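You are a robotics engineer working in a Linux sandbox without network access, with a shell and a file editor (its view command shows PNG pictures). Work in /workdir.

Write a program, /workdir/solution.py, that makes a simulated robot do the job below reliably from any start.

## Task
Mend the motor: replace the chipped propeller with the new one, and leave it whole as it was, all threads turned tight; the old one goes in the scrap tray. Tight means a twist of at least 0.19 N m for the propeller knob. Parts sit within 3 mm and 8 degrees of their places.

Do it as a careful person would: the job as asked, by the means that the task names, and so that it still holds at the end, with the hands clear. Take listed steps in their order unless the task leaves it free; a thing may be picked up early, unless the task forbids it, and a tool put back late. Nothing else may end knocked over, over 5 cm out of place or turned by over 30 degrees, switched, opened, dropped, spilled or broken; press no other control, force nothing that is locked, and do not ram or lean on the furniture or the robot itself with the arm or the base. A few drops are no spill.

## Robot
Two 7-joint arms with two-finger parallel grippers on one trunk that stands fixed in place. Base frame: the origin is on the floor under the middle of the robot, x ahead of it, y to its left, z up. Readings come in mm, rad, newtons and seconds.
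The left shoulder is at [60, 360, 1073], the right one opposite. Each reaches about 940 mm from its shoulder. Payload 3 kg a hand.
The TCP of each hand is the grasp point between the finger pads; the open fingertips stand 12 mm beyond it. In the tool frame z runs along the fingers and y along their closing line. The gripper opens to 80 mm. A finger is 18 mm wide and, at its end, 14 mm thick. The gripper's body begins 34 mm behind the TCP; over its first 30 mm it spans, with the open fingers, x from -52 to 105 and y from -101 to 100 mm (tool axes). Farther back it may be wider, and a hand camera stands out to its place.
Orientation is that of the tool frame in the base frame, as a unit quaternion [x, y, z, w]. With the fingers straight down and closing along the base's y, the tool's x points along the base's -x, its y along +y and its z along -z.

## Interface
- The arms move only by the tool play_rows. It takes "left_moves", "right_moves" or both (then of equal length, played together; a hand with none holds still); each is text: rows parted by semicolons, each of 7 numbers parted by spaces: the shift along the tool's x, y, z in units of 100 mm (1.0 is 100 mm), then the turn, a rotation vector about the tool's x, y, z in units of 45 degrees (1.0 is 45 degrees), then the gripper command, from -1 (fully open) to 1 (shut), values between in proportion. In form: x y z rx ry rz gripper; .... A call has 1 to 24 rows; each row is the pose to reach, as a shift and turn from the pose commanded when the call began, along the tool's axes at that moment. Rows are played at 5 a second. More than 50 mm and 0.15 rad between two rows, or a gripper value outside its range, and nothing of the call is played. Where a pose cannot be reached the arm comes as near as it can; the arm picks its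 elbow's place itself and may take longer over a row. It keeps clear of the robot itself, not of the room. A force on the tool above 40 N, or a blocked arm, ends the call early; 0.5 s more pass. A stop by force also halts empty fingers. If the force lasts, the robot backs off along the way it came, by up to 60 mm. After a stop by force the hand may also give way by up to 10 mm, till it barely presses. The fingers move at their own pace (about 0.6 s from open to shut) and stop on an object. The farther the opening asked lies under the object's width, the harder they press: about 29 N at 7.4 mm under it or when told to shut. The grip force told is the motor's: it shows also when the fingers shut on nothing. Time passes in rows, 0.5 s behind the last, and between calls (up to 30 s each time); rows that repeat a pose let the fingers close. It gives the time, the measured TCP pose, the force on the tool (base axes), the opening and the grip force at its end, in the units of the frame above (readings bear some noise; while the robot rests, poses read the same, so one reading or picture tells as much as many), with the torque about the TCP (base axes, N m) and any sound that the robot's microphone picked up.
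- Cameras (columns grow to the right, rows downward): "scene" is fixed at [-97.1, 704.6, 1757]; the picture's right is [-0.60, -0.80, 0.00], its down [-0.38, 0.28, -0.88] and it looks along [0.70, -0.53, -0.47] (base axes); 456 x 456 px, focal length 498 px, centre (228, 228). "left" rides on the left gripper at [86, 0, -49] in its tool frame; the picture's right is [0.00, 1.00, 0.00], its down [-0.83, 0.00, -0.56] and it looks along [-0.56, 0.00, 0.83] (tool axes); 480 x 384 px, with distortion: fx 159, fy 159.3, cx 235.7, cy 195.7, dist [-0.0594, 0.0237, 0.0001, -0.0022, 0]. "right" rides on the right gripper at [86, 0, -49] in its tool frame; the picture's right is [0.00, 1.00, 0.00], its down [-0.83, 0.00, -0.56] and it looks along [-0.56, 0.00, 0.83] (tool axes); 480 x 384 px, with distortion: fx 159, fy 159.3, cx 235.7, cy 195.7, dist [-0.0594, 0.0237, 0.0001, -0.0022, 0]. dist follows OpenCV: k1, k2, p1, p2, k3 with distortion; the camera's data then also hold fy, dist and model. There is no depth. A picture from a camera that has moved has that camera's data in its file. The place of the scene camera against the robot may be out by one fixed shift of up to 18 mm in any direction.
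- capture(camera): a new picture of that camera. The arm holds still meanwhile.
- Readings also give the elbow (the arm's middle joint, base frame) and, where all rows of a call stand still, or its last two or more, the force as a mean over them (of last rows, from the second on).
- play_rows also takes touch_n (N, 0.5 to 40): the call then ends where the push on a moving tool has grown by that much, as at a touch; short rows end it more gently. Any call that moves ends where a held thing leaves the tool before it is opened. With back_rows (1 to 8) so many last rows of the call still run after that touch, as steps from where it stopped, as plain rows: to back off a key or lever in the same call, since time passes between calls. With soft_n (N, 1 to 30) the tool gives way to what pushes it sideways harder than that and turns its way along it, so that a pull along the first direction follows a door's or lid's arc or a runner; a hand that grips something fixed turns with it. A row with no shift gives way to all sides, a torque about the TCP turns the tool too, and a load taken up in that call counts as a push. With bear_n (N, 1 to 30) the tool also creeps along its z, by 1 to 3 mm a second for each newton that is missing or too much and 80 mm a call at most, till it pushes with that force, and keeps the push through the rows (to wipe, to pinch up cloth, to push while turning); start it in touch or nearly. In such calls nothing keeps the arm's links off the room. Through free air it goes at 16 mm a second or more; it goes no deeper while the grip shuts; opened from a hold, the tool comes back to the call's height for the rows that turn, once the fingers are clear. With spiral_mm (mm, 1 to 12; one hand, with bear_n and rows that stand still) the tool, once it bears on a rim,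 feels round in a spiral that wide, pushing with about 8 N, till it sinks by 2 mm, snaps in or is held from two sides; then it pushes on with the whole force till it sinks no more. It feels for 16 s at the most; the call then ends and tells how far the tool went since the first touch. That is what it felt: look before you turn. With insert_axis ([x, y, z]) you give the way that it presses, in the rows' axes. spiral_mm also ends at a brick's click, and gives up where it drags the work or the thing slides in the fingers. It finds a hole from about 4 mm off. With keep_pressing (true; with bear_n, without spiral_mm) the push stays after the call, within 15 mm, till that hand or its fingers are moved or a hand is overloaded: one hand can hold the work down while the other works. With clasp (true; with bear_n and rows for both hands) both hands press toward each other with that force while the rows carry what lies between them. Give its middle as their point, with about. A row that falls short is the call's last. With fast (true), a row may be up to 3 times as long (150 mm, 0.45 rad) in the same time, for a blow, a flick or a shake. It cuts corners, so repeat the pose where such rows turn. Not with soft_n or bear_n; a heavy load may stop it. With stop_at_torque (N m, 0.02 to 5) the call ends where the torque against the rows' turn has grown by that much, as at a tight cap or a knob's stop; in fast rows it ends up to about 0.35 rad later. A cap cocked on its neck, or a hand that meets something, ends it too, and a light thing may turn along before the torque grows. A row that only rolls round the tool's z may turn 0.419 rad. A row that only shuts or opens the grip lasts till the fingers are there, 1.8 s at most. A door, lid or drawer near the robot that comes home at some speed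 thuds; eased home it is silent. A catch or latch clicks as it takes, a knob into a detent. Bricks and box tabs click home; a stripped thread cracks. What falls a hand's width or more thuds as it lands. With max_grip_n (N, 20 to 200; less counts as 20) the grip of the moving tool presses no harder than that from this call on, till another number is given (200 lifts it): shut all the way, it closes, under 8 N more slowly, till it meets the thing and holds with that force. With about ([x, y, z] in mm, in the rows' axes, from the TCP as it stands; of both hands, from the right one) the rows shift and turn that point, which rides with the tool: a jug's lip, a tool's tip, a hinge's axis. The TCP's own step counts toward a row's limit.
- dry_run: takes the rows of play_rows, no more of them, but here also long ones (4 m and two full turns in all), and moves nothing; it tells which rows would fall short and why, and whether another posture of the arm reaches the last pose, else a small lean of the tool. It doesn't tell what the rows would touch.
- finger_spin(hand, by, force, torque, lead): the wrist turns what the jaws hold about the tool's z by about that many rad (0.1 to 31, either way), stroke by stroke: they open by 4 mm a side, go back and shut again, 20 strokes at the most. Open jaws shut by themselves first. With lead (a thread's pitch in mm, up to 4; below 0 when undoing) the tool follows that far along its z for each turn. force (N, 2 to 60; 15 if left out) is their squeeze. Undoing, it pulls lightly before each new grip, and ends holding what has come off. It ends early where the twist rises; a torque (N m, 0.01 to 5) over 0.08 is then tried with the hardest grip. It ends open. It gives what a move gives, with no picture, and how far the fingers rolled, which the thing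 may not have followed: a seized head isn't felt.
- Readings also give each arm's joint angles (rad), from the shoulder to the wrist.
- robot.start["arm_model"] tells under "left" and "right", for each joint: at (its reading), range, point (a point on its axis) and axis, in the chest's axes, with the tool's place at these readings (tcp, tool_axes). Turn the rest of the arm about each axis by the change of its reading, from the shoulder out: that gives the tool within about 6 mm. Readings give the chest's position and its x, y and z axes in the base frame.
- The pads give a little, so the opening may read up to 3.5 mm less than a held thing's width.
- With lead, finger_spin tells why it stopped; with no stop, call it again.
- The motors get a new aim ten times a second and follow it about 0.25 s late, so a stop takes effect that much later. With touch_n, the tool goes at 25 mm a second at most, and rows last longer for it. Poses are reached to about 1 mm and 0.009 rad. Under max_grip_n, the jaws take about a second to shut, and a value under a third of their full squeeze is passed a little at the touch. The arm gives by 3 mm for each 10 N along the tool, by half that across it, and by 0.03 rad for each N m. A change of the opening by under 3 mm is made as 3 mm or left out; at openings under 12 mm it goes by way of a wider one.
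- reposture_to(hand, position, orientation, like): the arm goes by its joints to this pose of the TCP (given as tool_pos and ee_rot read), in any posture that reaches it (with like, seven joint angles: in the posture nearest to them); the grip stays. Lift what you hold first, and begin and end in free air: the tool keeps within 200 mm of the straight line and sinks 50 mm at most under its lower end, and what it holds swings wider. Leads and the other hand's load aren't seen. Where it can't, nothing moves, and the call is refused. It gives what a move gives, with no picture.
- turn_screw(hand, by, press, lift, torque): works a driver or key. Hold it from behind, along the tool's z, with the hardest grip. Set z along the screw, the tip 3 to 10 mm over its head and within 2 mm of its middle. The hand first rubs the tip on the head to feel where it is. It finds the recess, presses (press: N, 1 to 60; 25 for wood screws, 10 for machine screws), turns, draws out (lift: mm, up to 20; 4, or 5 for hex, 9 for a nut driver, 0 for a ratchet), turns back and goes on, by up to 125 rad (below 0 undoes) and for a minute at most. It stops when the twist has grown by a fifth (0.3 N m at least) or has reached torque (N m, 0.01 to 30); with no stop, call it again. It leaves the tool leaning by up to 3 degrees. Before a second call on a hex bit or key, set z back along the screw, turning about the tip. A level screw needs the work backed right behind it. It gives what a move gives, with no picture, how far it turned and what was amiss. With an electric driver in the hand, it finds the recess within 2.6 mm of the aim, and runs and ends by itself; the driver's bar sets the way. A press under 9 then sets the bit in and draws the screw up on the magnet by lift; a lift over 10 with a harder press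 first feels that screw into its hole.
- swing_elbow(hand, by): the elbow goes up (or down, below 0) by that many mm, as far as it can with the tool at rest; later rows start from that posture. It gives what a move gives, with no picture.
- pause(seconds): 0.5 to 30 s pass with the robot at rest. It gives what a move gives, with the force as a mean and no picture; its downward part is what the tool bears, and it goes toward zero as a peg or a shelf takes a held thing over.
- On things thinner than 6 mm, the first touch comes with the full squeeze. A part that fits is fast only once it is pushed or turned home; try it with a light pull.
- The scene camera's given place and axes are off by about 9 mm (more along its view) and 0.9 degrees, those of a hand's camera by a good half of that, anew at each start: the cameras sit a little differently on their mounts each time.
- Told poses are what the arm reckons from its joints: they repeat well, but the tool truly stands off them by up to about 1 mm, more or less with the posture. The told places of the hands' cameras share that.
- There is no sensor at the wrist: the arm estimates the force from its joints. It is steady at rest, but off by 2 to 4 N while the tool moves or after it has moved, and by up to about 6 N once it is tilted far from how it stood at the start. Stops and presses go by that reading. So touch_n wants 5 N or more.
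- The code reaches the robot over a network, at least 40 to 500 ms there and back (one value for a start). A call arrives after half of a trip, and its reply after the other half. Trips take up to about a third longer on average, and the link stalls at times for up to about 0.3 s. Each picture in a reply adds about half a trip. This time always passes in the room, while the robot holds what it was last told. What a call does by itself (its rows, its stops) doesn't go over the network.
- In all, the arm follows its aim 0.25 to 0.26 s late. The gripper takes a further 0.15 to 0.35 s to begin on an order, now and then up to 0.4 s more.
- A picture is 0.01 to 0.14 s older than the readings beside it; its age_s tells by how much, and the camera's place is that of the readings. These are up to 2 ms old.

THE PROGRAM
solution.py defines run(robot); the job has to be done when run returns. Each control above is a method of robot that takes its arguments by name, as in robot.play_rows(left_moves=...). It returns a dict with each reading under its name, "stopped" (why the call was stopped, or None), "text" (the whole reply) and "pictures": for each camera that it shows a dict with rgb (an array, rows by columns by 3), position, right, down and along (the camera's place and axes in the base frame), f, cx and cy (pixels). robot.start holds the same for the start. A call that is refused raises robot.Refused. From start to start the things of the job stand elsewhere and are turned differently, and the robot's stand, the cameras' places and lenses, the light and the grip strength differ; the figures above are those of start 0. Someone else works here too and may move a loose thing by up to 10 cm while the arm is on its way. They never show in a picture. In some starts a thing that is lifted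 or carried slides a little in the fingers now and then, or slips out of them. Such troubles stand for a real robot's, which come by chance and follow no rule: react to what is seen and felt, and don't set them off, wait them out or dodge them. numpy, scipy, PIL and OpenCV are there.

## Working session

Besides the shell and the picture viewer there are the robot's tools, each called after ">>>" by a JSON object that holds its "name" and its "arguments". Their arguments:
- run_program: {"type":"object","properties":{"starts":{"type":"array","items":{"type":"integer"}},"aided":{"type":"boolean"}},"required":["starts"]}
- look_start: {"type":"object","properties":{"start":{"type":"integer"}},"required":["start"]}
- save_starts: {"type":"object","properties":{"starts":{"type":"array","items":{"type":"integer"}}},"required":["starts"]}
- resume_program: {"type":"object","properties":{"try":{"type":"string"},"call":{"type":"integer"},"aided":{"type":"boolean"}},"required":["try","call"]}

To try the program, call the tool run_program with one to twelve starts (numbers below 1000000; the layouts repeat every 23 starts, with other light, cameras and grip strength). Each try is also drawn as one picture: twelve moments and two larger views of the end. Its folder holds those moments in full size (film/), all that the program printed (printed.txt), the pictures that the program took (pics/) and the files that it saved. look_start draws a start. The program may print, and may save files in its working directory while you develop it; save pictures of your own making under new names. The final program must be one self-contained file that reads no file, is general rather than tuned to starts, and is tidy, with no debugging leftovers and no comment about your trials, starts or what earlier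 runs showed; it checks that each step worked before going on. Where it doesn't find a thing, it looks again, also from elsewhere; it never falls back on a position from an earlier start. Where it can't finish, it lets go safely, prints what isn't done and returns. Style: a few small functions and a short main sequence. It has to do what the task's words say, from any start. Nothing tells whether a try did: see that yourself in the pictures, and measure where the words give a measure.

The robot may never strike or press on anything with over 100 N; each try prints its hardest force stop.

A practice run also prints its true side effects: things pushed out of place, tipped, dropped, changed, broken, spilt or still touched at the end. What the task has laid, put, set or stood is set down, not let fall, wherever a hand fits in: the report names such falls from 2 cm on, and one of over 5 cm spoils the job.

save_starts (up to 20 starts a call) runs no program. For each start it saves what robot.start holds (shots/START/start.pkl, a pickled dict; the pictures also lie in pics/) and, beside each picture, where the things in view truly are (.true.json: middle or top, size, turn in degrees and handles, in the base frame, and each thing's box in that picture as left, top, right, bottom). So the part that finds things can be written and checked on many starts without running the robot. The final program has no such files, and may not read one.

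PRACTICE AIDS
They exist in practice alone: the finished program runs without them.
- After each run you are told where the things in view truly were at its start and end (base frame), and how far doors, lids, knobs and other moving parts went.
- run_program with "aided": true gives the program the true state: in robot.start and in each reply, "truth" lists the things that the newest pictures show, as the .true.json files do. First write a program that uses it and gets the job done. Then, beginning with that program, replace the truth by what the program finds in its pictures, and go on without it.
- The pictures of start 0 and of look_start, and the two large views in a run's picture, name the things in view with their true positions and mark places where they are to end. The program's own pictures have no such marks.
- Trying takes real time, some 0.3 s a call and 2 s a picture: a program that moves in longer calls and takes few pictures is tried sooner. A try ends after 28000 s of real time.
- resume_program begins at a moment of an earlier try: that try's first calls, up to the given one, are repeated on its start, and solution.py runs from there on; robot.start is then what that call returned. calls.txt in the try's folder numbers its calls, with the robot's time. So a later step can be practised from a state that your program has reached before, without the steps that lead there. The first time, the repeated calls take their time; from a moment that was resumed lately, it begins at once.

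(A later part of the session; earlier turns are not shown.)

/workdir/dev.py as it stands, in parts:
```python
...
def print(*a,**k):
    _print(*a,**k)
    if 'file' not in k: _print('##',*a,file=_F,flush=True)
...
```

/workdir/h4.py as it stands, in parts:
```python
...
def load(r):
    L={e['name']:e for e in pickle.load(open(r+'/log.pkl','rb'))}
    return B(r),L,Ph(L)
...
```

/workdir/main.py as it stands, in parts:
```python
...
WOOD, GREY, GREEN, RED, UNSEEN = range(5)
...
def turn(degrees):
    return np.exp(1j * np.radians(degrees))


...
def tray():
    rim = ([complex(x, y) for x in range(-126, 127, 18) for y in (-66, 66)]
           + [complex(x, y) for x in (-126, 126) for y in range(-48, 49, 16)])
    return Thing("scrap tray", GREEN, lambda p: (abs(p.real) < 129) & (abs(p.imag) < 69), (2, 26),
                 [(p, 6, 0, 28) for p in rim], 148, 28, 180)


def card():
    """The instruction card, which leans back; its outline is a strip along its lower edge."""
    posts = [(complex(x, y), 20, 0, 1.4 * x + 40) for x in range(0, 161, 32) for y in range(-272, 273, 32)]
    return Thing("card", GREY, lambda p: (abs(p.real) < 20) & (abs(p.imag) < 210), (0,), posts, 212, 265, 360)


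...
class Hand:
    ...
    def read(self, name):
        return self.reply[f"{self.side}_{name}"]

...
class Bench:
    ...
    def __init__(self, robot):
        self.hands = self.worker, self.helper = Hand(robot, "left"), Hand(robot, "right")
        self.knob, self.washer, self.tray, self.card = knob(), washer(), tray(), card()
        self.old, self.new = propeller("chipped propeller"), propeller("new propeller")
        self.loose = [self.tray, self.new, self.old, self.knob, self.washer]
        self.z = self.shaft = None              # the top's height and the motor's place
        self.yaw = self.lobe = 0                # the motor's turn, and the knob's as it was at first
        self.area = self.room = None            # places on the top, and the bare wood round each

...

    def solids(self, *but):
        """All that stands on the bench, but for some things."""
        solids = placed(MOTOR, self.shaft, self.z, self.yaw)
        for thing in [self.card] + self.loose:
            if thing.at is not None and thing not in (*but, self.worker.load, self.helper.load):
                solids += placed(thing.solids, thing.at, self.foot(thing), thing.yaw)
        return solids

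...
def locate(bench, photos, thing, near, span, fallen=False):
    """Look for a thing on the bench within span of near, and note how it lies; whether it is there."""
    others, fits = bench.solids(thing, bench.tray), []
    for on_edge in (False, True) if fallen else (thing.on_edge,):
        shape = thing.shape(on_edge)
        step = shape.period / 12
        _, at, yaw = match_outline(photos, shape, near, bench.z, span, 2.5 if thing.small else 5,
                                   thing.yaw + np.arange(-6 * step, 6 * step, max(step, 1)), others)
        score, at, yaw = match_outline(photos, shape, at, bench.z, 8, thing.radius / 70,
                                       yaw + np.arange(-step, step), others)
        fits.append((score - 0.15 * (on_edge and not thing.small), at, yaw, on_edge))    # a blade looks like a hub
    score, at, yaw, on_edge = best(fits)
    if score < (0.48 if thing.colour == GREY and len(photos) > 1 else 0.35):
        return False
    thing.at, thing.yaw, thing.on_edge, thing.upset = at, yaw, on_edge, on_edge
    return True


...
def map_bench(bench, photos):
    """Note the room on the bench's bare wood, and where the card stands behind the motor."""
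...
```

```bash
cd /workdir && grep -e '##' -e 'set_down.*touch_n' -e 'hover  *[a-z]' -e 'n1 s102' -e 'n1 s21' -e 'n1 s16' -e 'stopped' runs/039_start59/trace.txt | grep -v "hover/" | sed -e 's/F \[[^]]*\] Tz [-0-9.]* //' -e 's/\.0\([],]\)/\1/g' -e 's/new propeller/new/' -e 's/set_aside.set_down/sd/' -e 's/(the readings are from after the stop); the commanded//' | cut -c1-200 | head -75
```

```text
  > locate new True n1 s102 [0.9, 0.61] (700.8,326.7) y-103.0 T[701, 326, 760] y-104.0 t0
  > hover new (700.8,326.7) y-103 p0 gap 14
  > hover new (701.4,325.3) y-104 p0 gap 13
23 slide_on/onto_shaft l t1496 [699.2, 126.2, 996.9] y-84.0 r2 w 53.8 35.5 bear_n=28 spiral_mm=4 ['the left tool went since the first touch: [0, 0.3, -39.8]', 'stopped in row 5 (left hand): it sank an
  > hover washer (531.2,274.3) y-31 p0 gap 21
  > hover washer (531.6,275.1) y-31 p0 gap 21
## UPSETTING knob
  > hover knob (599.6,286.8) y-100 p0 gap 22
  > hover knob (600.5,292.2) y-100 p-25 gap 57
67 sd l t1572 [553.5, 368.4, 769.8] y-84.4 p55 w 34.4 19.7 touch_n=7 ['touch'] T[557, 376, 763] y28.0 t79
68 sd l t1573 [553.7, 368.8, 769.5] y-84.5 p55 w 34.4 20.3 touch_n=7 ['touch'] T[557, 377, 763] y26.0 t80
  > locate knob True n1 s21 [0.54, 0.97] (552.8,370.1) y-179.3 EDGE UPSET T[552, 371, 758] y13.0 t90
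## RIGHTING knob True
  > hover knob (552.8,370.7) y-89 p-5 gap 109
87 sd l t1620 [560.4, 293.2, 759.1] y65.5 p55 w 37.3 35.1 touch_n=7  T[562, 296, 761] y65.0 t150
  > locate knob True n1 s21 [0.99, 0.71] (564.9,305.7) y-68.3 T[562, 296, 761] y65.0 t150
  > hover knob (566,303.0) y22 p0 gap 26
  > hover knob (562.1,301.5) y23 p-25 gap 41
110 sd l t1672 [646.1, 347.4, 767.1] y36.2 p55 w 35.3 20.1 touch_n=7 ['touch'] T[637, 347, 758] y112.0 t99
111 sd l t1674 [646.2, 347.4, 766.6] y36.2 p55 w 35.3 20.1 touch_n=7 ['touch'] T[637, 346, 758] y112.0 t98
  > locate knob True n1 s21 [0.54, 0.98] (644,342.0) y-62.7 EDGE UPSET T[642, 343, 754] y117.0 t90
  > hover knob (643.5,341.8) y27 p-5 gap 31
130 sd l t1716 [560.1, 308.5, 759.3] y36.1 p55 w 37.4 34.9 touch_n=7  T[557, 309, 759] y153.0 t30
  > locate knob True n1 s21 [0.99, 0.71] (570.2,313.0) y-65.0 T[566, 313, 748] y175.0 t0
  > hover knob (571.5,310.3) y25 p0 gap 21
  > hover knob (570.3,310.1) y25 p0 gap 22
## Trying again: the knob has slid in the fingers.
161 sd l t1776 [553.5, 217.8, 756.7] y-54.3 w 35.3 20.2 touch_n=7 ['touch'] T[555, 223, 748] y96.0 t0
162 sd l t1778 [553.7, 217.8, 756.7] y-54.3 w 35.3 20.0 touch_n=7 ['touch'] T[555, 223, 748] y96.0 t0
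  > locate knob True n1 s21 [1, 0.71] (554,218.9) y-144.0 T[554, 223, 748] y96.0 t0
  > hover knob (551.6,217.2) y-54 p0 gap 31
  > hover knob (552.4,217.4) y-55 p0 gap 31
182 onto_shaft/travel l t1819 [550.4, 218, 967] y-55.2 w 32.0 0.2  ['heard: thud', 'stopped in row 5 (left hand): the held thing left the tool; the commanded pose is now the measured one'] T[348, 178,
## Trying again: the knob slipped out of the fingers.
  > locate knob True n1 s21 [0.87, 0.69] (933,316.7) y-104.0 T[404, 38, 8] y35.0 t0
## Trying again: the left hand can't get at the knob.
  > locate knob True n1 s21 [0.87, 0.72] (932.8,317.9) y-107.0 T[404, 38, 8] y35.0 t0
## Trying again: the right hand can't get at the knob.
  > locate knob False n1 s21 [0.32, 0.12] (947,376.3) y-140.0 T[404, 38, 8] y35.0 t0
## Trying again: the right hand can't get at the knob.
  > locate knob False n1 s21 [0.33, 0.11] (947.7,377.3) y-134.0 T[404, 38, 8] y35.0 t0
## Trying again: the left hand can't get at the knob.
  > locate knob True n1 s21 [0.86, 0.71] (932.1,317.7) y-115.0 T[404, 38, 8] y35.0 t0
## Trying again: the right hand can't get at the knob.
  > locate knob False n1 s21 [0.29, 0.22] (948.3,377.9) y-142.0 T[404, 38, 8] y35.0 t0
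## Trying again: the right hand can't get at the knob.
  > locate knob False n1 s21 [0.26, 0.22] (947.1,378.5) y-140.0 T[404, 38, 8] y35.0 t0
## Trying again: the left hand can't get at the knob.
  > locate knob True n1 s21 [0.86, 0.72] (933.6,315.9) y-98.0 T[404, 38, 8] y35.0 t0
## Trying again: the right hand can't get at the knob.
  > locate knob False n1 s21 [0.34, 0.31] (948.4,376.2) y-134.0 T[404, 38, 8] y35.0 t0
## Trying again: the left hand can't get at the knob.
  > locate knob True n1 s21 [0.86, 0.71] (932.4,316.1) y-100.0 T[404, 38, 8] y35.0 t0
## Trying again: the right hand can't get at the knob.
  > locate knob False n1 s21 [0.35, 0.28] (947.7,377.6) y-141.0 T[404, 38, 8] y35.0 t0
## Trying again: the left hand can't get at the knob.
## Stopped too many tries with the knob
```

```bash
cd /workdir && grep -c 'passed its limit' runs/039_start59/trace.txt; awk '/slipped out/{f=1} f' runs/039_start59/trace.txt | grep 'locate knob' | head -14 | cut -c1-140; python3 - <<'E'
import pickle,cv2,numpy as np
L=pickle.load(open('runs/039_start59/log.pkl','rb'))
es=[e for e in L if int(e['name'])>182]
print([(e['name'],e['who']) for e in es[:10]])
ims=[e['pic']['rgb'] for e in es[:9]]
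k=[i for i,e in enumerate(es) if 'look_down' in e['who']][0]
cv2.imwrite('v/card.png',np.hstack([ims[0],es[k]['pic']['rgb']])[...,::-1])
E
```

```text
0
  > locate knob False n2 s600 [0.19, 0.2] (554.8,219.1) y-145.0 T[404.0, 38.0, 8.0] y35.0 t0
  > locate knob False n3 s600 [0.24, 0.2] (554.8,219.1) y-145.0 T[404.0, 38.0, 8.0] y35.0 t0
  > locate knob True n4 s600 [0.42, 0.44] (947.7,321.3) y-104.0 EDGE UPSET T[404.0, 38.0, 8.0] y35.0 t0
  > locate knob True n1 s21 [0.87, 0.69] (933.0,316.7) y-104.0 T[404.0, 38.0, 8.0] y35.0 t0
  > locate knob False n2 s600 [0.19, 0.2] (933.0,316.7) y-104.0 T[404.0, 38.0, 8.0] y35.0 t0
  > locate knob False n3 s600 [0.2, 0.21] (933.0,316.7) y-104.0 T[404.0, 38.0, 8.0] y35.0 t0
  > locate knob True n4 s600 [0.4, 0.44] (947.5,317.9) y-92.0 EDGE UPSET T[404.0, 38.0, 8.0] y35.0 t0
  > locate knob True n1 s21 [0.87, 0.72] (932.8,317.9) y-107.0 T[404.0, 38.0, 8.0] y35.0 t0
  > locate knob False n2 s600 [0.19, 0.2] (932.8,317.9) y-107.0 T[404.0, 38.0, 8.0] y35.0 t0
  > locate knob False n3 s600 [0.21, 0.2] (932.8,317.9) y-107.0 T[404.0, 38.0, 8.0] y35.0 t0
  > locate knob False n4 s600 [0.21, 0.23] (932.8,317.9) y-107.0 T[404.0, 38.0, 8.0] y35.0 t0
  > locate knob True n5 s600 [0.52, 0.48] (947.0,376.3) y-140.0 T[404.0, 38.0, 8.0] y35.0 t0
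  > locate knob False n1 s21 [0.32, 0.12] (947.0,376.3) y-140.0 T[404.0, 38.0, 8.0] y35.0 t0
  > locate knob False n2 s600 [0.19, 0.19] (947.0,376.3) y-140.0 T[404.0, 38.0, 8.0] y35.0 t0
[('186', 'survey/lookouts'), ('188', 'survey/lookouts'), ('190', 'survey/lookouts'), ('192', 'survey/lookouts'), ('194', 'see_landing/look_down'), ('196', 'survey/lookouts'), ('198', 'survey/lookouts'), ('200', 'survey/lookouts'), ('202', 'survey/lookouts'), ('204', 'see_landing/look_down')]
```

View /workdir/v/card.png

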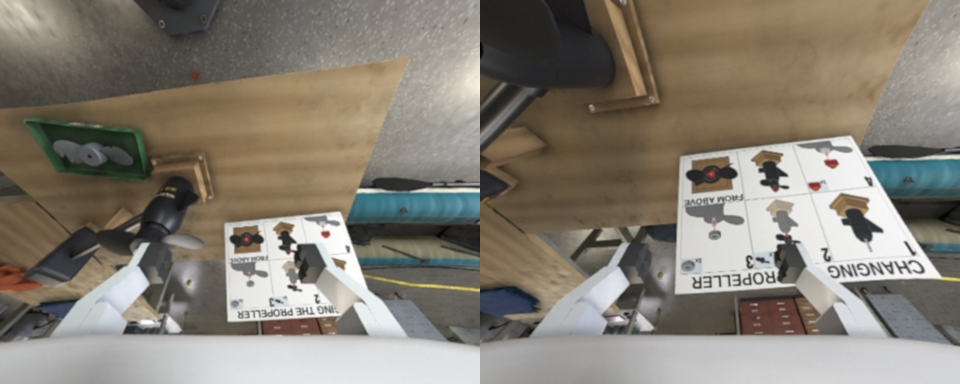

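```bash
cd /workdir && python3 - <<'E'
s=open('main.py').read()
def rep(a,b):
    global s
    assert s.count(a)==1,a
    s=s.replace(a,b)
rep('''    if score < (0.48 if thing.colour == GREY and len(photos) > 1 else 0.35):
        return False
''','''    if score < (0.48 if thing.colour == GREY and len(photos) > 1 else 0.35) or bench.on_card(at):
        return False
''')
rep('''    def solids(self, *but):
''','''    def on_card(self, at):
        """Whether a place lies behind the card's lower edge: what shows there is only a picture."""
        local = (at - self.card.at) / turn(self.card.yaw)
        return local.real > 0 and abs(local.imag) < self.card.radius

    def solids(self, *but):
''')
open('main.py','w').write(s)
E
sed '1,3d' x3.py > x6.py && cat main.py x6.py dev.py > solution.py && python3 -m py_compile solution.py; cat s2.py | head -40; ls runs | tail -42 | tr '\n' ' '
```

```text
from h4 import *
from multiprocessing import Pool
def one(r):
    b,L,P=load(r); ks=[k for k,e in L.items() if 'lookouts' in e['who']][:2]; ph=[P[k] for k in ks]
    b.tray.at=b.new.at=None
    map_bench(b,ph)
    for t in (b.tray,b.new): locate(b,ph,t,b.shaft,600)
    h=b.worker; o=f'{int(r.split("start")[1])%23:2d} {h.side[0]}'
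    for p in (b.knob,b.washer):
        h.aim=Pose(b.shaft,1080,h.easy_yaw(b.shaft)); h.load=p; h.offset=0; h.twist=0; p.on_shaft=False
        t=time.process_time(); q=free_pose(b,h,h,b.z+p.hold,0); h.load=None; p.at=q.at; p.yaw=q.yaw
        l=(q.at-b.shaft)/turn(b.yaw)
        o+=f' ({l.real:.0f},{l.imag:.0f}) g{best_grip(b,h,p,p.at,p.yaw)[0]:.0f}'
    return o
if __name__=='__main__':
    R={int(r.split('start')[1])%23:r for r in sorted(glob.glob('runs/022_*')+glob.glob('runs/032_*'))}
    with Pool(4) as p: print(' | '.join(p.map(one,[R[k] for k in sorted(R)])))
032_start71 032_start72 033_start70 033_start73 033_start74 033_start75 033_start76 033_start77 033_start78 033_start79 033_start80 033_start81 033_start82 033_start83 034_start67 034_start80 034_start82 034_start84 034_start85 034_start86 034_start87 034_start88 034_start89 034_start90 034_start91 034_start92 035_start100 035_start101 035_start102 035_start103 035_start104 035_start105 035_start106 035_start107 035_start108 035_start109 035_start110 035_start111 036_start59 037_start59 038_start59 039_start59 
```

>>> {"name": "resume_program", "arguments": {"try": "022_start59", "call": 217, "aided": true}}

```text
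start 59: the program ran to its end; ended at 905 s after 118 calls; force stops 0; side effects: none; picture: runs/040_start59/film.png
truly, at the start (base frame, mm): new propeller middle [694.0, 454.0, 760.0], turned -25.0 degrees; anode washer middle [699.0, 127.0, 1008.0], turned -84.0 degrees; propeller knob middle [700.0, 124.0, 1022.0], turned -84.0 degrees; chipped propeller middle [699.0, 127.0, 983.0], turned -84.0 degrees; scrap tray top [610.0, -101.0, 744.0], turned -96.0 degrees
truly, at the end (base frame, mm): new propeller middle [699.0, 127.0, 983.0], turned -84.0 degrees; anode washer middle [531.0, 275.0, 745.0], turned -107.0 degrees; propeller knob middle [592.0, 299.0, 748.0], turned -2.0 degrees; chipped propeller middle [612.0, -100.0, 764.0], turned -92.0 degrees; scrap tray top [610.0, -101.0, 744.0], turned -96.0 degrees; scrap tray middle [610.0, -101.0, 754.0], turned -96.0 degrees
inverted
Trying again: the new propeller slipped out of the fingers.
all done
```

```bash
cd /workdir && grep -e '##' -e 'set_down.*touch_n' -e 'n1 s102' runs/040_start59/trace.txt | sed -e 's/F \[[^]]*\] Tz [-0-9.]* //' -e 's/\.0\([],]\)/\1/g' -e 's/new propeller/new/' -e 's/set_aside.set_down/sd/' | cut -c1-140 | head -24
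cat > s8.py <<'E'
from h4 import *
from multiprocessing import Pool
def one(r):
    b,L,P=load(r); ks=[k for k,e in L.items() if 'lookouts' in e['who']][:2]; ph=[P[k] for k in ks]
    b.tray.at=b.new.at=None
    map_bench(b,ph)
    ok=[locate(b,ph,t,b.shaft,600) for t in (b.tray,b.new)]
    l=[(t.at-b.card.at)/turn(b.card.yaw) for t in (b.tray,b.new)]
    return all(ok), round(min(max(-p.real,abs(p.imag)-212) for p in l)), b.on_card(933+317j) if 'start59' in r else None
if __name__=='__main__':
    R=sorted(glob.glob('runs/022_*')+glob.glob('runs/03[2-5]_*'))
    with Pool(4) as p: o=p.map(one,R)
    print(len(o),all(x[0] for x in o),sorted(x[1] for x in o)[:6],[x[2] for x in o if x[2] is not None])
E
python3 s8.py
```

```text
  > locate new True n1 s102 [0.03, 0.87] (658.7,416.7) y-51.0 EDGE UPSET T[659, 416, 769] y-48.0 t88
24 sd l t700 [581.8, 384.9, 789.4] y67.0 p55 w 55.4 33.1 touch_n=7 ['touch'] T[583, 390, 770] y155.0 t149
25 sd l t701 [581.5, 384.8, 789.3] y66.6 p55 w 55.4 33.2 touch_n=7 ['touch'] T[582, 389, 770] y155.0 t151
  > locate new True n1 s102 [0.78, 0.7] (583.5,394.7) y-24.6 T[585, 394, 760] y148.0 t180
## inverted
## Trying again: the new slipped out of the fingers.
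  > locate new True n1 s102 [0.8, 0.71] (607.9,415.3) y21.2 T[607, 416, 760] y-167.0 t180
60 sd l t781 [720.6, 355.1, 788] y96.5 p55 w 55.4 32.6 touch_n=7 ['touch'] T[723, 334, 781] y3.0 t100
61 sd l t782 [720.3, 354.8, 786.5] y96.7 p55 w 55.4 33.2 touch_n=7 ['touch'] T[723, 334, 780] y4.0 t99
62 sd l t783 [720.5, 354.8, 785.4] y96.2 p55 w 55.4 32.5 touch_n=7 ['touch'] T[723, 334, 779] y4.0 t99
63 sd l t784 [720.1, 355.1, 784.2] y96.1 p55 w 55.4 33.0 touch_n=7 ['touch'] T[722, 334, 779] y4.0 t98
  > locate new True n1 s102 [0.08, 0.78] (727.9,335.3) y7.1 EDGE UPSET T[727, 335, 769] y11.0 t88
84 sd l t833 [610.9, 389.6, 759.2] y96.3 p55 w 55.4 32.8 touch_n=7  T[613, 376, 772] y11.0 t33
  > locate new True n1 s102 [0.89, 0.69] (604.3,401.7) y23.3 T[604, 402, 760] y23.0 t0
## all donemultiprocessing.pool.RemoteTraceback: 
"""
Traceback (most recent call last):
  File "/workdir/s8.py", line 4, in one
    b,L,P=load(r); ks=[k for k,e in L.items() if 'lookouts' in e['who']][:2]; ph=[P[k] for k in ks]
          ~~~~^^^
  File "/workdir/h4.py", line 18, in load
    L={e['name']:e for e in pickle.load(open(r+'/log.pkl','rb'))}
                                        ~~~~^^^^^^^^^^^^^^^^^^^
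FileNotFoundError: [Errno 2] No such file or directory: 'runs/035_start100/log.pkl'
"""

The above exception was the direct cause of the following exception:

Traceback (most recent call last):
  File "/workdir/s8.py", line 12, in <module>
    with Pool(4) as p: o=p.map(one,R)
                         ~~~~~^^^^^^^
FileNotFoundError: [Errno 2] No such file or directory: 'runs/035_start100/log.pkl'
```

```bash
cd /workdir && sed -i 's/03\[2-5\]/03[2-4]/' s8.py && python3 s8.py; cp main.py main_v10.py; cp main.py solution.py; python3 -m py_compile solution.py; awk 'length>120' solution.py | wc -l; grep -n -i -e truth -e 'open(' -e pickle -e 'start [0-9]' solution.py
```

```text
48 True [117, 117, 146, 149, 154, 156] [np.True_]
0
```

>>> {"name": "run_program", "arguments": {"starts": [112,113,114,115,116,117,118,119,120,121,122,123], "aided": false}}

```text
start 112: the program ran to its end; ended at 775 s after 224 calls; force stops 0; side effects: none; picture: runs/041_start112/film.png
truly, at the start (base frame, mm): new propeller middle [786.0, 149.0, 760.0], turned -128.0 degrees; anode washer middle [751.0, -53.0, 1008.0], turned -95.0 degrees; propeller knob middle [751.0, -56.0, 1022.0], turned -95.0 degrees; chipped propeller middle [751.0, -53.0, 983.0], turned -95.0 degrees; scrap tray top [668.0, -293.0, 744.0], turned -77.0 degrees
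truly, at the end (base frame, mm): new propeller middle [751.0, -52.0, 983.0], turned -94.0 degrees; anode washer middle [750.0, -53.0, 1008.0], turned -127.0 degrees; propeller knob middle [754.0, -52.0, 1022.0], turned 25.0 degrees; chipped propeller middle [669.0, -296.0, 764.0], turned -72.0 degrees; scrap tray top [668.0, -293.0, 744.0], turned -77.0 degrees
Done: find the things.
Done: take the knob off.
Done: take the washer off.
Done: scrap the chipped propeller.
Done: fit the new propeller.
Done: put the washer back.
Done: screw the knob on tight.

start 113: the program ran to its end; ended at 1167 s after 338 calls; force stops 0; side effects: none; picture: runs/041_start113/film.png
truly, at the start (base frame, mm): new propeller middle [726.0, 137.0, 760.0], turned 24.0 degrees; anode washer middle [713.0, -52.0, 1008.0], turned -93.0 degrees; propeller knob middle [713.0, -55.0, 1022.0], turned -93.0 degrees; chipped propeller middle [713.0, -52.0, 983.0], turned -93.0 degrees; scrap tray top [579.0, -276.0, 744.0], turned -90.0 degrees
truly, at the end (base frame, mm): new propeller middle [714.0, -53.0, 983.0], turned -93.0 degrees; anode washer middle [713.0, -52.0, 1008.0], turned -157.0 degrees; propeller knob middle [711.0, -51.0, 1022.0], turned 146.0 degrees; chipped propeller middle [579.0, -275.0, 764.0], turned -87.0 degrees; scrap tray top [579.0, -276.0, 744.0], turned -90.0 degrees
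Done: find the things.
Trying again: the knob slipped out of the fingers.
Done: take the knob off.
Trying again: the washer slipped out of the fingers.
Done: take the washer off.
Done: scrap the chipped propeller.
Trying again: the new propeller slipped out of the fingers.
Done: fit the new propeller.
Done: put the washer back.
Done: screw the knob on tight.

start 114: the program ran to its end; ended at 1014 s after 275 calls; force stops 0; side effects: none; picture: runs/041_start114/film.png
truly, at the start (base frame, mm): new propeller middle [747.0, 359.0, 760.0], turned 4.0 degrees; anode washer middle [786.0, 150.0, 1008.0], turned -83.0 degrees; propeller knob middle [787.0, 147.0, 1022.0], turned -83.0 degrees; chipped propeller middle [786.0, 150.0, 983.0], turned -83.0 degrees; scrap tray top [777.0, -122.0, 744.0], turned -70.0 degrees
truly, at the end (base frame, mm): new propeller middle [786.0, 150.0, 983.0], turned 97.0 degrees; anode washer middle [786.0, 151.0, 1008.0], turned 158.0 degrees; propeller knob middle [784.0, 152.0, 1022.0], turned 155.0 degrees; chipped propeller middle [776.0, -121.0, 764.0], turned -67.0 degrees; scrap tray top [777.0, -122.0, 744.0], turned -70.0 degrees
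Done: find the things.
Done: take the knob off.
Done: take the washer off.
Done: scrap the chipped propeller.
Trying again: the new propeller has slid in the fingers.
Done: fit the new propeller.
Done: put the washer back.
Trying again: the knob slipped out of the fingers.
Done: screw the knob on tight.

start 115: the program ran to its end; ended at 405 s after 78 calls; force stops 0; side effects: prop knob on the floor; picture: runs/041_start115/film.png
truly, at the start (base frame, mm): new propeller middle [773.0, 284.0, 760.0], turned 38.0 degrees; anode washer middle [764.0, 123.0, 1008.0], turned -83.0 degrees; propeller knob middle [764.0, 120.0, 1022.0], turned -83.0 degrees; chipped propeller middle [764.0, 123.0, 983.0], turned -83.0 degrees; scrap tray top [780.0, -214.0, 744.0], turned -69.0 degrees
truly, at the end (base frame, mm): new propeller middle [773.0, 284.0, 760.0], turned 38.0 degrees; anode washer middle [763.0, 123.0, 1008.0], turned -84.0 degrees; propeller knob middle [149.0, -211.0, 8.0], turned 76.0 degrees; chipped propeller middle [764.0, 123.0, 983.0], turned -83.0 degrees; scrap tray top [780.0, -214.0, 744.0], turned -69.0 degrees
Done: find the things.
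Trying again: the knob slipped out of the fingers.
Stopped: the knob is not to be found. Not done: take the knob off, take the washer off, scrap the chipped propeller, fit the new propeller, put the washer back, screw the knob on tight.

start 116: the program ran to its end; ended at 847 s after 228 calls; force stops 0; side effects: none; picture: runs/041_start116/film.png
truly, at the start (base frame, mm): new propeller middle [659.0, 391.0, 760.0], turned -100.0 degrees; anode washer middle [728.0, 70.0, 1008.0], turned -83.0 degrees; propeller knob middle [729.0, 67.0, 1022.0], turned -83.0 degrees; chipped propeller middle [728.0, 70.0, 983.0], turned -83.0 degrees; scrap tray top [709.0, -187.0, 744.0], turned -80.0 degrees
truly, at the end (base frame, mm): new propeller middle [729.0, 70.0, 983.0], turned 96.0 degrees; anode washer middle [728.0, 69.0, 1008.0], turned -107.0 degrees; propeller knob middle [726.0, 71.0, 1022.0], turned 156.0 degrees; chipped propeller middle [709.0, -187.0, 764.0], turned -74.0 degrees; scrap tray top [709.0, -187.0, 744.0], turned -80.0 degrees
Done: find the things.
Done: take the knob off.
Done: take the washer off.
Done: scrap the chipped propeller.
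Done: fit the new propeller.
Done: put the washer back.
Done: screw the knob on tight.

start 117: the program ran to its end; ended at 848 s after 232 calls; force stops 0; side effects: none; picture: runs/041_start117/film.png
truly, at the start (base frame, mm): new propeller middle [621.0, 119.0, 760.0], turned 169.0 degrees; anode washer middle [714.0, -58.0, 1008.0], turned -88.0 degrees; propeller knob middle [714.0, -61.0, 1022.0], turned -88.0 degrees; chipped propeller middle [714.0, -58.0, 983.0], turned -88.0 degrees; scrap tray top [711.0, -328.0, 744.0], turned -68.0 degrees
truly, at the end (base frame, mm): new propeller middle [714.0, -57.0, 983.0], turned -88.0 degrees; anode washer middle [714.0, -58.0, 1008.0], turned -29.0 degrees; propeller knob middle [716.0, -56.0, 1022.0], turned 31.0 degrees; chipped propeller middle [701.0, -337.0, 764.0], turned -64.0 degrees; scrap tray top [711.0, -328.0, 744.0], turned -68.0 degrees
Done: find the things.
Done: take the knob off.
Done: take the washer off.
Done: scrap the chipped propeller.
Done: fit the new propeller.
Done: put the washer back.
Trying again: the knob has slid in the fingers.
Done: screw the knob on tight.

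start 118: the program ran to its end; ended at 745 s after 205 calls; force stops 0; side effects: none; picture: runs/041_start118/film.png
truly, at the start (base frame, mm): new propeller middle [592.0, 180.0, 760.0], turned 110.0 degrees; anode washer middle [679.0, -63.0, 1008.0], turned -97.0 degrees; propeller knob middle [679.0, -66.0, 1022.0], turned -97.0 degrees; chipped propeller middle [679.0, -63.0, 983.0], turned -97.0 degrees; scrap tray top [623.0, -357.0, 744.0], turned -113.0 degrees
truly, at the end (base frame, mm): new propeller middle [679.0, -63.0, 983.0], turned 82.0 degrees; anode washer middle [679.0, -63.0, 1008.0], turned -129.0 degrees; propeller knob middle [677.0, -61.0, 1022.0], turned 141.0 degrees; chipped propeller middle [628.0, -362.0, 764.0], turned -109.0 degrees; scrap tray top [623.0, -357.0, 744.0], turned -113.0 degrees
Done: find the things.
Done: take the knob off.
Done: take the washer off.
Done: scrap the chipped propeller.
Done: fit the new propeller.
Done: put the washer back.
Done: screw the knob on tight.

start 119: the program ran to its end; ended at 832 s after 231 calls; force stops 0; side effects: none; picture: runs/041_start119/film.png
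truly, at the start (base frame, mm): new propeller middle [690.0, 300.0, 760.0], turned -157.0 degrees; anode washer middle [720.0, 86.0, 1008.0], turned -87.0 degrees; propeller knob middle [720.0, 83.0, 1022.0], turned -87.0 degrees; chipped propeller middle [720.0, 86.0, 983.0], turned -87.0 degrees; scrap tray top [622.0, -166.0, 744.0], turned -80.0 degrees
truly, at the end (base frame, mm): new propeller middle [720.0, 85.0, 983.0], turned 92.0 degrees; anode washer middle [720.0, 85.0, 1008.0], turned -58.0 degrees; propeller knob middle [722.0, 87.0, 1022.0], turned 32.0 degrees; chipped propeller middle [624.0, -168.0, 764.0], turned -76.0 degrees; scrap tray top [622.0, -166.0, 744.0], turned -80.0 degrees
Done: find the things.
Done: take the knob off.
Done: take the washer off.
Done: scrap the chipped propeller.
Done: fit the new propeller.
Done: put the washer back.
Trying again: the knob has slid in the fingers.
Done: screw the knob on tight.

start 120: the program ran to its end; ended at 776 s after 223 calls; force stops 0; side effects: none; picture: runs/041_start120/film.png
truly, at the start (base frame, mm): new propeller middle [742.0, 87.0, 760.0], turned 58.0 degrees; anode washer middle [693.0, -112.0, 1008.0], turned -91.0 degrees; propeller knob middle [693.0, -115.0, 1022.0], turned -91.0 degrees; chipped propeller middle [693.0, -112.0, 983.0], turned -91.0 degrees; scrap tray top [657.0, -434.0, 744.0], turned -107.0 degrees
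truly, at the end (base frame, mm): new propeller middle [694.0, -112.0, 983.0], turned -91.0 degrees; anode washer middle [693.0, -112.0, 1008.0], turned -150.0 degrees; propeller knob middle [696.0, -111.0, 1022.0], turned 27.0 degrees; chipped propeller middle [660.0, -434.0, 764.0], turned -103.0 degrees; scrap tray top [657.0, -434.0, 744.0], turned -107.0 degrees
Done: find the things.
Done: take the knob off.
Done: take the washer off.
Done: scrap the chipped propeller.
Done: fit the new propeller.
Done: put the washer back.
Done: screw the knob on tight.

start 121: the program ran to its end; ended at 752 s after 206 calls; force stops 0; side effects: none; picture: runs/041_start121/film.png
truly, at the start (base frame, mm): new propeller middle [607.0, 139.0, 760.0], turned 175.0 degrees; anode washer middle [693.0, -18.0, 1008.0], turned -87.0 degrees; propeller knob middle [693.0, -21.0, 1022.0], turned -87.0 degrees; chipped propeller middle [693.0, -18.0, 983.0], turned -87.0 degrees; scrap tray top [642.0, -247.0, 744.0], turned -94.0 degrees
truly, at the end (base frame, mm): new propeller middle [693.0, -17.0, 983.0], turned -87.0 degrees; anode washer middle [693.0, -17.0, 1008.0], turned 154.0 degrees; propeller knob middle [695.0, -16.0, 1022.0], turned 30.0 degrees; chipped propeller middle [640.0, -242.0, 764.0], turned -89.0 degrees; scrap tray top [642.0, -247.0, 744.0], turned -94.0 degrees
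Done: find the things.
Done: take the knob off.
Done: take the washer off.
Done: scrap the chipped propeller.
Done: fit the new propeller.
Done: put the washer back.
Done: screw the knob on tight.

start 122: the program ran to its end; ended at 825 s after 229 calls; force stops 0; side effects: none; picture: runs/041_start122/film.png
truly, at the start (base frame, mm): new propeller middle [666.0, 226.0, 760.0], turned 11.0 degrees; anode washer middle [733.0, 50.0, 1008.0], turned -91.0 degrees; propeller knob middle [733.0, 47.0, 1022.0], turned -91.0 degrees; chipped propeller middle [733.0, 50.0, 983.0], turned -91.0 degrees; scrap tray top [671.0, -254.0, 744.0], turned -118.0 degrees
truly, at the end (base frame, mm): new propeller middle [733.0, 49.0, 983.0], turned 89.0 degrees; anode washer middle [733.0, 49.0, 1008.0], turned -121.0 degrees; propeller knob middle [733.0, 47.0, 1022.0], turned -94.0 degrees; chipped propeller middle [672.0, -256.0, 764.0], turned -114.0 degrees; scrap tray top [671.0, -254.0, 744.0], turned -118.0 degrees
Done: find the things.
Done: take the knob off.
Done: take the washer off.
Done: scrap the chipped propeller.
Done: fit the new propeller.
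Done: put the washer back.
Done: screw the knob on tight.

start 123: the program ran to its end; ended at 923 s after 271 calls; force stops 0; side effects: none; picture: runs/041_start123/film.png
truly, at the start (base frame, mm): new propeller middle [536.0, 385.0, 760.0], turned 134.0 degrees; anode washer middle [676.0, 90.0, 1008.0], turned -84.0 degrees; propeller knob middle [677.0, 87.0, 1022.0], turned -84.0 degrees; chipped propeller middle [676.0, 90.0, 983.0], turned -84.0 degrees; scrap tray top [629.0, -203.0, 744.0], turned -95.0 degrees
truly, at the end (base frame, mm): new propeller middle [677.0, 90.0, 983.0], turned 95.0 degrees; anode washer middle [676.0, 90.0, 1008.0], turned 153.0 degrees; propeller knob middle [679.0, 92.0, 1022.0], turned 33.0 degrees; chipped propeller middle [632.0, -209.0, 764.0], turned -91.0 degrees; scrap tray top [629.0, -203.0, 744.0], turned -95.0 degrees
Done: find the things.
Trying again: the knob slipped out of the fingers.
Done: take the knob off.
Done: take the washer off.
Done: scrap the chipped propeller.
Trying again: the new propeller has slid in the fingers.
Done: fit the new propeller.
Done: put the washer back.
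Done: screw the knob on tight.
```

View /workdir/runs/041_start115/film.png

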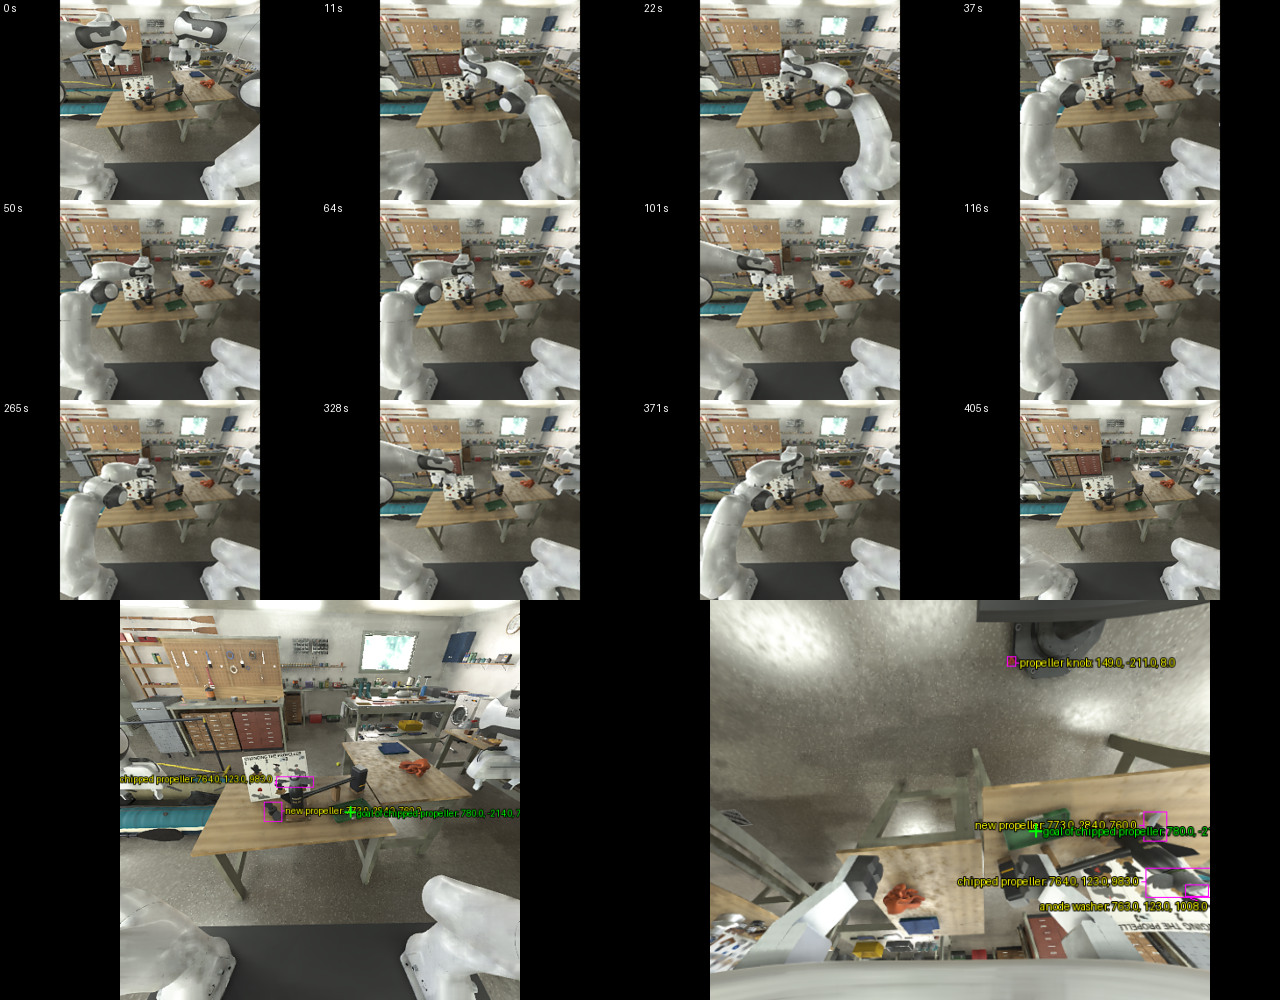

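>>> {"name": "run_program", "arguments": {"starts": [124,125,126,127,128,129,130,131,132,133,134,135], "aided": false}}

```text
start 124: the program ran to its end; ended at 797 s after 234 calls; force stops 0; side effects: none; picture: runs/042_start124/film.png
truly, at the start (base frame, mm): new propeller middle [636.0, 269.0, 760.0], turned -6.0 degrees; anode washer middle [690.0, 90.0, 1008.0], turned -83.0 degrees; propeller knob middle [690.0, 87.0, 1022.0], turned -83.0 degrees; chipped propeller middle [690.0, 90.0, 983.0], turned -83.0 degrees; scrap tray top [696.0, -148.0, 744.0], turned -96.0 degrees
truly, at the end (base frame, mm): new propeller middle [690.0, 89.0, 983.0], turned -84.0 degrees; anode washer middle [689.0, 90.0, 1008.0], turned 163.0 degrees; propeller knob middle [692.0, 92.0, 1022.0], turned 37.0 degrees; chipped propeller middle [684.0, -154.0, 764.0], turned -92.0 degrees; scrap tray top [696.0, -148.0, 744.0], turned -96.0 degrees
Done: find the things.
Done: take the knob off.
Done: take the washer off.
Done: scrap the chipped propeller.
Done: fit the new propeller.
Done: put the washer back.
Done: screw the knob on tight.

start 125: the program ran to its end; ended at 768 s after 225 calls; force stops 0; side effects: none; picture: runs/042_start125/film.png
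truly, at the start (base frame, mm): new propeller middle [775.0, 189.0, 760.0], turned 106.0 degrees; anode washer middle [738.0, -29.0, 1008.0], turned -88.0 degrees; propeller knob middle [739.0, -32.0, 1022.0], turned -88.0 degrees; chipped propeller middle [738.0, -29.0, 983.0], turned -88.0 degrees; scrap tray top [666.0, -278.0, 744.0], turned -113.0 degrees
truly, at the end (base frame, mm): new propeller middle [739.0, -29.0, 983.0], turned 92.0 degrees; anode washer middle [738.0, -29.0, 1008.0], turned -147.0 degrees; propeller knob middle [741.0, -28.0, 1022.0], turned 29.0 degrees; chipped propeller middle [669.0, -282.0, 764.0], turned -108.0 degrees; scrap tray top [666.0, -278.0, 744.0], turned -113.0 degrees
Done: find the things.
Done: take the knob off.
Done: take the washer off.
Done: scrap the chipped propeller.
Done: fit the new propeller.
Done: put the washer back.
Done: screw the knob on tight.

start 126: the program ran to its end; ended at 931 s after 248 calls; force stops 0; side effects: none; picture: runs/042_start126/film.png
truly, at the start (base frame, mm): new propeller middle [711.0, 277.0, 760.0], turned -170.0 degrees; anode washer middle [715.0, 7.0, 1008.0], turned -94.0 degrees; propeller knob middle [715.0, 4.0, 1022.0], turned -94.0 degrees; chipped propeller middle [715.0, 7.0, 983.0], turned -94.0 degrees; scrap tray top [614.0, -206.0, 744.0], turned -96.0 degrees
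truly, at the end (base frame, mm): new propeller middle [715.0, 6.0, 983.0], turned 86.0 degrees; anode washer middle [715.0, 7.0, 1008.0], turned 143.0 degrees; propeller knob middle [718.0, 8.0, 1022.0], turned 27.0 degrees; chipped propeller middle [617.0, -210.0, 764.0], turned -91.0 degrees; scrap tray top [614.0, -206.0, 744.0], turned -96.0 degrees
Done: find the things.
Done: take the knob off.
Done: take the washer off.
Done: scrap the chipped propeller.
Done: fit the new propeller.
Trying again: the washer slipped out of the fingers.
Done: put the washer back.
Done: screw the knob on tight.

start 127: the program ran to its end; ended at 985 s after 325 calls; force stops 0; side effects: none; picture: runs/042_start127/film.png
truly, at the start (base frame, mm): new propeller middle [632.0, 438.0, 760.0], turned -126.0 degrees; anode washer middle [709.0, 100.0, 1008.0], turned -85.0 degrees; propeller knob middle [710.0, 97.0, 1022.0], turned -85.0 degrees; chipped propeller middle [709.0, 100.0, 983.0], turned -85.0 degrees; scrap tray top [714.0, -204.0, 744.0], turned -97.0 degrees
truly, at the end (base frame, mm): new propeller middle [710.0, 100.0, 983.0], turned 95.0 degrees; anode washer middle [709.0, 99.0, 1008.0], turned -142.0 degrees; propeller knob middle [709.0, 97.0, 1022.0], turned -89.0 degrees; chipped propeller middle [714.0, -207.0, 764.0], turned -93.0 degrees; scrap tray top [714.0, -204.0, 744.0], turned -97.0 degrees
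Done: find the things.
Trying again: the knob slipped out of the fingers.
Done: take the knob off.
Done: take the washer off.
Done: scrap the chipped propeller.
Trying again: the new propeller doesn't go down the shaft.
Trying again: the new propeller has slid in the fingers.
Done: fit the new propeller.
Done: put the washer back.
Done: screw the knob on tight.

start 128: the program ran to its end; ended at 792 s after 206 calls; force stops 0; side effects: none; picture: runs/042_start128/film.png
truly, at the start (base frame, mm): new propeller middle [695.0, 454.0, 760.0], turned -25.0 degrees; anode washer middle [699.0, 127.0, 1008.0], turned -84.0 degrees; propeller knob middle [700.0, 124.0, 1022.0], turned -84.0 degrees; chipped propeller middle [699.0, 127.0, 983.0], turned -84.0 degrees; scrap tray top [610.0, -101.0, 744.0], turned -96.0 degrees
truly, at the end (base frame, mm): new propeller middle [699.0, 127.0, 983.0], turned -84.0 degrees; anode washer middle [699.0, 126.0, 1008.0], turned -86.0 degrees; propeller knob middle [697.0, 128.0, 1022.0], turned 157.0 degrees; chipped propeller middle [610.0, -100.0, 764.0], turned -92.0 degrees; scrap tray top [610.0, -101.0, 744.0], turned -96.0 degrees
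Done: find the things.
Done: take the knob off.
Done: take the washer off.
Done: scrap the chipped propeller.
Done: fit the new propeller.
Done: put the washer back.
Done: screw the knob on tight.

start 129: the program ran to its end; ended at 823 s after 211 calls; force stops 0; side effects: none; picture: runs/042_start129/film.png
truly, at the start (base frame, mm): new propeller middle [598.0, 13.0, 760.0], turned 86.0 degrees; anode washer middle [732.0, -83.0, 1008.0], turned -93.0 degrees; propeller knob middle [732.0, -86.0, 1022.0], turned -93.0 degrees; chipped propeller middle [732.0, -83.0, 983.0], turned -93.0 degrees; scrap tray top [637.0, -355.0, 744.0], turned -100.0 degrees
truly, at the end (base frame, mm): new propeller middle [733.0, -83.0, 983.0], turned 87.0 degrees; anode washer middle [733.0, -83.0, 1008.0], turned -155.0 degrees; propeller knob middle [732.0, -86.0, 1022.0], turned -94.0 degrees; chipped propeller middle [632.0, -358.0, 764.0], turned -96.0 degrees; scrap tray top [637.0, -355.0, 744.0], turned -100.0 degrees
Done: find the things.
Done: take the knob off.
Done: take the washer off.
Done: scrap the chipped propeller.
Done: fit the new propeller.
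Done: put the washer back.
Done: screw the knob on tight.

start 130: the program ran to its end; ended at 800 s after 230 calls; force stops 1, the hardest at 40 N; side effects: none; picture: runs/042_start130/film.png
truly, at the start (base frame, mm): new propeller middle [712.0, 445.0, 760.0], turned 73.0 degrees; anode washer middle [781.0, 153.0, 1008.0], turned -85.0 degrees; propeller knob middle [782.0, 150.0, 1022.0], turned -85.0 degrees; chipped propeller middle [781.0, 153.0, 983.0], turned -85.0 degrees; scrap tray top [761.0, -142.0, 744.0], turned -56.0 degrees
truly, at the end (base frame, mm): new propeller middle [782.0, 153.0, 983.0], turned -86.0 degrees; anode washer middle [782.0, 153.0, 1008.0], turned 156.0 degrees; propeller knob middle [779.0, 154.0, 1022.0], turned 156.0 degrees; chipped propeller middle [764.0, -145.0, 764.0], turned -51.0 degrees; scrap tray top [761.0, -142.0, 744.0], turned -56.0 degrees
Done: find the things.
Done: take the knob off.
Done: take the washer off.
Done: scrap the chipped propeller.
Done: fit the new propeller.
Done: put the washer back.
Done: screw the knob on tight.

start 131: the program ran to its end; ended at 850 s after 266 calls; force stops 1, the hardest at 40 N; side effects: none; picture: runs/042_start131/film.png
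truly, at the start (base frame, mm): new propeller middle [626.0, 175.0, 760.0], turned -171.0 degrees; anode washer middle [682.0, -58.0, 1008.0], turned -85.0 degrees; propeller knob middle [683.0, -61.0, 1022.0], turned -85.0 degrees; chipped propeller middle [682.0, -58.0, 983.0], turned -85.0 degrees; scrap tray top [700.0, -302.0, 744.0], turned -116.0 degrees
truly, at the end (base frame, mm): new propeller middle [683.0, -58.0, 983.0], turned 94.0 degrees; anode washer middle [683.0, -58.0, 1008.0], turned -176.0 degrees; propeller knob middle [685.0, -56.0, 1022.0], turned 36.0 degrees; chipped propeller middle [685.0, -314.0, 764.0], turned -112.0 degrees; scrap tray top [700.0, -302.0, 744.0], turned -116.0 degrees
Done: find the things.
Done: take the knob off.
Done: take the washer off.
Done: scrap the chipped propeller.
Trying again: the new propeller slipped out of the fingers.
Done: fit the new propeller.
Trying again: the washer has slid in the fingers.
Done: put the washer back.
Done: screw the knob on tight.

start 132: the program ran to its end; ended at 790 s after 233 calls; force stops 0; side effects: none; picture: runs/042_start132/film.png
truly, at the start (base frame, mm): new propeller middle [574.0, 216.0, 760.0], turned -116.0 degrees; anode washer middle [700.0, 114.0, 1008.0], turned -87.0 degrees; propeller knob middle [700.0, 111.0, 1022.0], turned -87.0 degrees; chipped propeller middle [700.0, 114.0, 983.0], turned -87.0 degrees; scrap tray top [617.0, -192.0, 744.0], turned -105.0 degrees
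truly, at the end (base frame, mm): new propeller middle [700.0, 114.0, 983.0], turned -88.0 degrees; anode washer middle [700.0, 114.0, 1008.0], turned -88.0 degrees; propeller knob middle [703.0, 115.0, 1022.0], turned 32.0 degrees; chipped propeller middle [616.0, -194.0, 764.0], turned -100.0 degrees; scrap tray top [617.0, -192.0, 744.0], turned -105.0 degrees
Done: find the things.
Done: take the knob off.
Done: take the washer off.
Done: scrap the chipped propeller.
Done: fit the new propeller.
Done: put the washer back.
Done: screw the knob on tight.

start 133: the program ran to its end; ended at 914 s after 239 calls; force stops 0; side effects: none; picture: runs/042_start133/film.png
truly, at the start (base frame, mm): new propeller middle [703.0, 209.0, 760.0], turned 6.0 degrees; anode washer middle [747.0, 37.0, 1008.0], turned -94.0 degrees; propeller knob middle [747.0, 34.0, 1022.0], turned -94.0 degrees; chipped propeller middle [747.0, 37.0, 983.0], turned -94.0 degrees; scrap tray top [619.0, -234.0, 744.0], turned -101.0 degrees
truly, at the end (base frame, mm): new propeller middle [747.0, 37.0, 983.0], turned -94.0 degrees; anode washer middle [747.0, 37.0, 1008.0], turned -125.0 degrees; propeller knob middle [750.0, 38.0, 1022.0], turned 27.0 degrees; chipped propeller middle [617.0, -235.0, 764.0], turned -97.0 degrees; scrap tray top [619.0, -234.0, 744.0], turned -101.0 degrees
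Done: find the things.
Done: take the knob off.
Done: take the washer off.
Done: scrap the chipped propeller.
Done: fit the new propeller.
Done: put the washer back.
Done: screw the knob on tight.

start 134: the program ran to its end; ended at 888 s after 241 calls; force stops 0; side effects: none; picture: runs/042_start134/film.png
truly, at the start (base frame, mm): new propeller middle [772.0, 29.0, 760.0], turned 115.0 degrees; anode washer middle [749.0, -175.0, 1008.0], turned -95.0 degrees; propeller knob middle [749.0, -178.0, 1022.0], turned -95.0 degrees; chipped propeller middle [749.0, -175.0, 983.0], turned -95.0 degrees; scrap tray top [721.0, -428.0, 744.0], turned -127.0 degrees
truly, at the end (base frame, mm): new propeller middle [750.0, -175.0, 983.0], turned 85.0 degrees; anode washer middle [750.0, -176.0, 1008.0], turned -128.0 degrees; propeller knob middle [752.0, -174.0, 1022.0], turned 21.0 degrees; chipped propeller middle [709.0, -438.0, 764.0], turned -124.0 degrees; scrap tray top [721.0, -428.0, 744.0], turned -127.0 degrees
Done: find the things.
Done: take the knob off.
Trying again: the washer slipped out of the fingers.
Done: take the washer off.
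Done: scrap the chipped propeller.
Done: fit the new propeller.
Done: put the washer back.
Done: screw the knob on tight.

start 135: the program ran to its end; ended at 838 s after 263 calls; force stops 0; side effects: prop new on the floor; picture: runs/042_start135/film.png
truly, at the start (base frame, mm): new propeller middle [786.0, 149.0, 760.0], turned -128.0 degrees; anode washer middle [751.0, -53.0, 1008.0], turned -95.0 degrees; propeller knob middle [751.0, -56.0, 1022.0], turned -95.0 degrees; chipped propeller middle [751.0, -53.0, 983.0], turned -95.0 degrees; scrap tray top [668.0, -293.0, 744.0], turned -77.0 degrees
truly, at the end (base frame, mm): new propeller middle [449.0, 212.0, 29.0], turned -26.0 degrees; anode washer middle [550.0, -307.0, 745.0], turned -36.0 degrees; propeller knob middle [583.0, -85.0, 748.0], turned -133.0 degrees; chipped propeller middle [671.0, -293.0, 764.0], turned -72.0 degrees; scrap tray top [668.0, -293.0, 744.0], turned -77.0 degrees
Done: find the things.
Done: take the knob off.
Done: take the washer off.
Done: scrap the chipped propeller.
Trying again: the new propeller slipped out of the fingers.
Trying again: the fingers missed the new propeller.
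Trying again: the fingers missed the new propeller.
Trying again: the fingers missed the new propeller.
Trying again: the fingers missed the new propeller.
Trying again: the fingers missed the new propeller.
Stopped: the new propeller is not to be found. Not done: fit the new propeller, put the washer back, screw the knob on tight.
```

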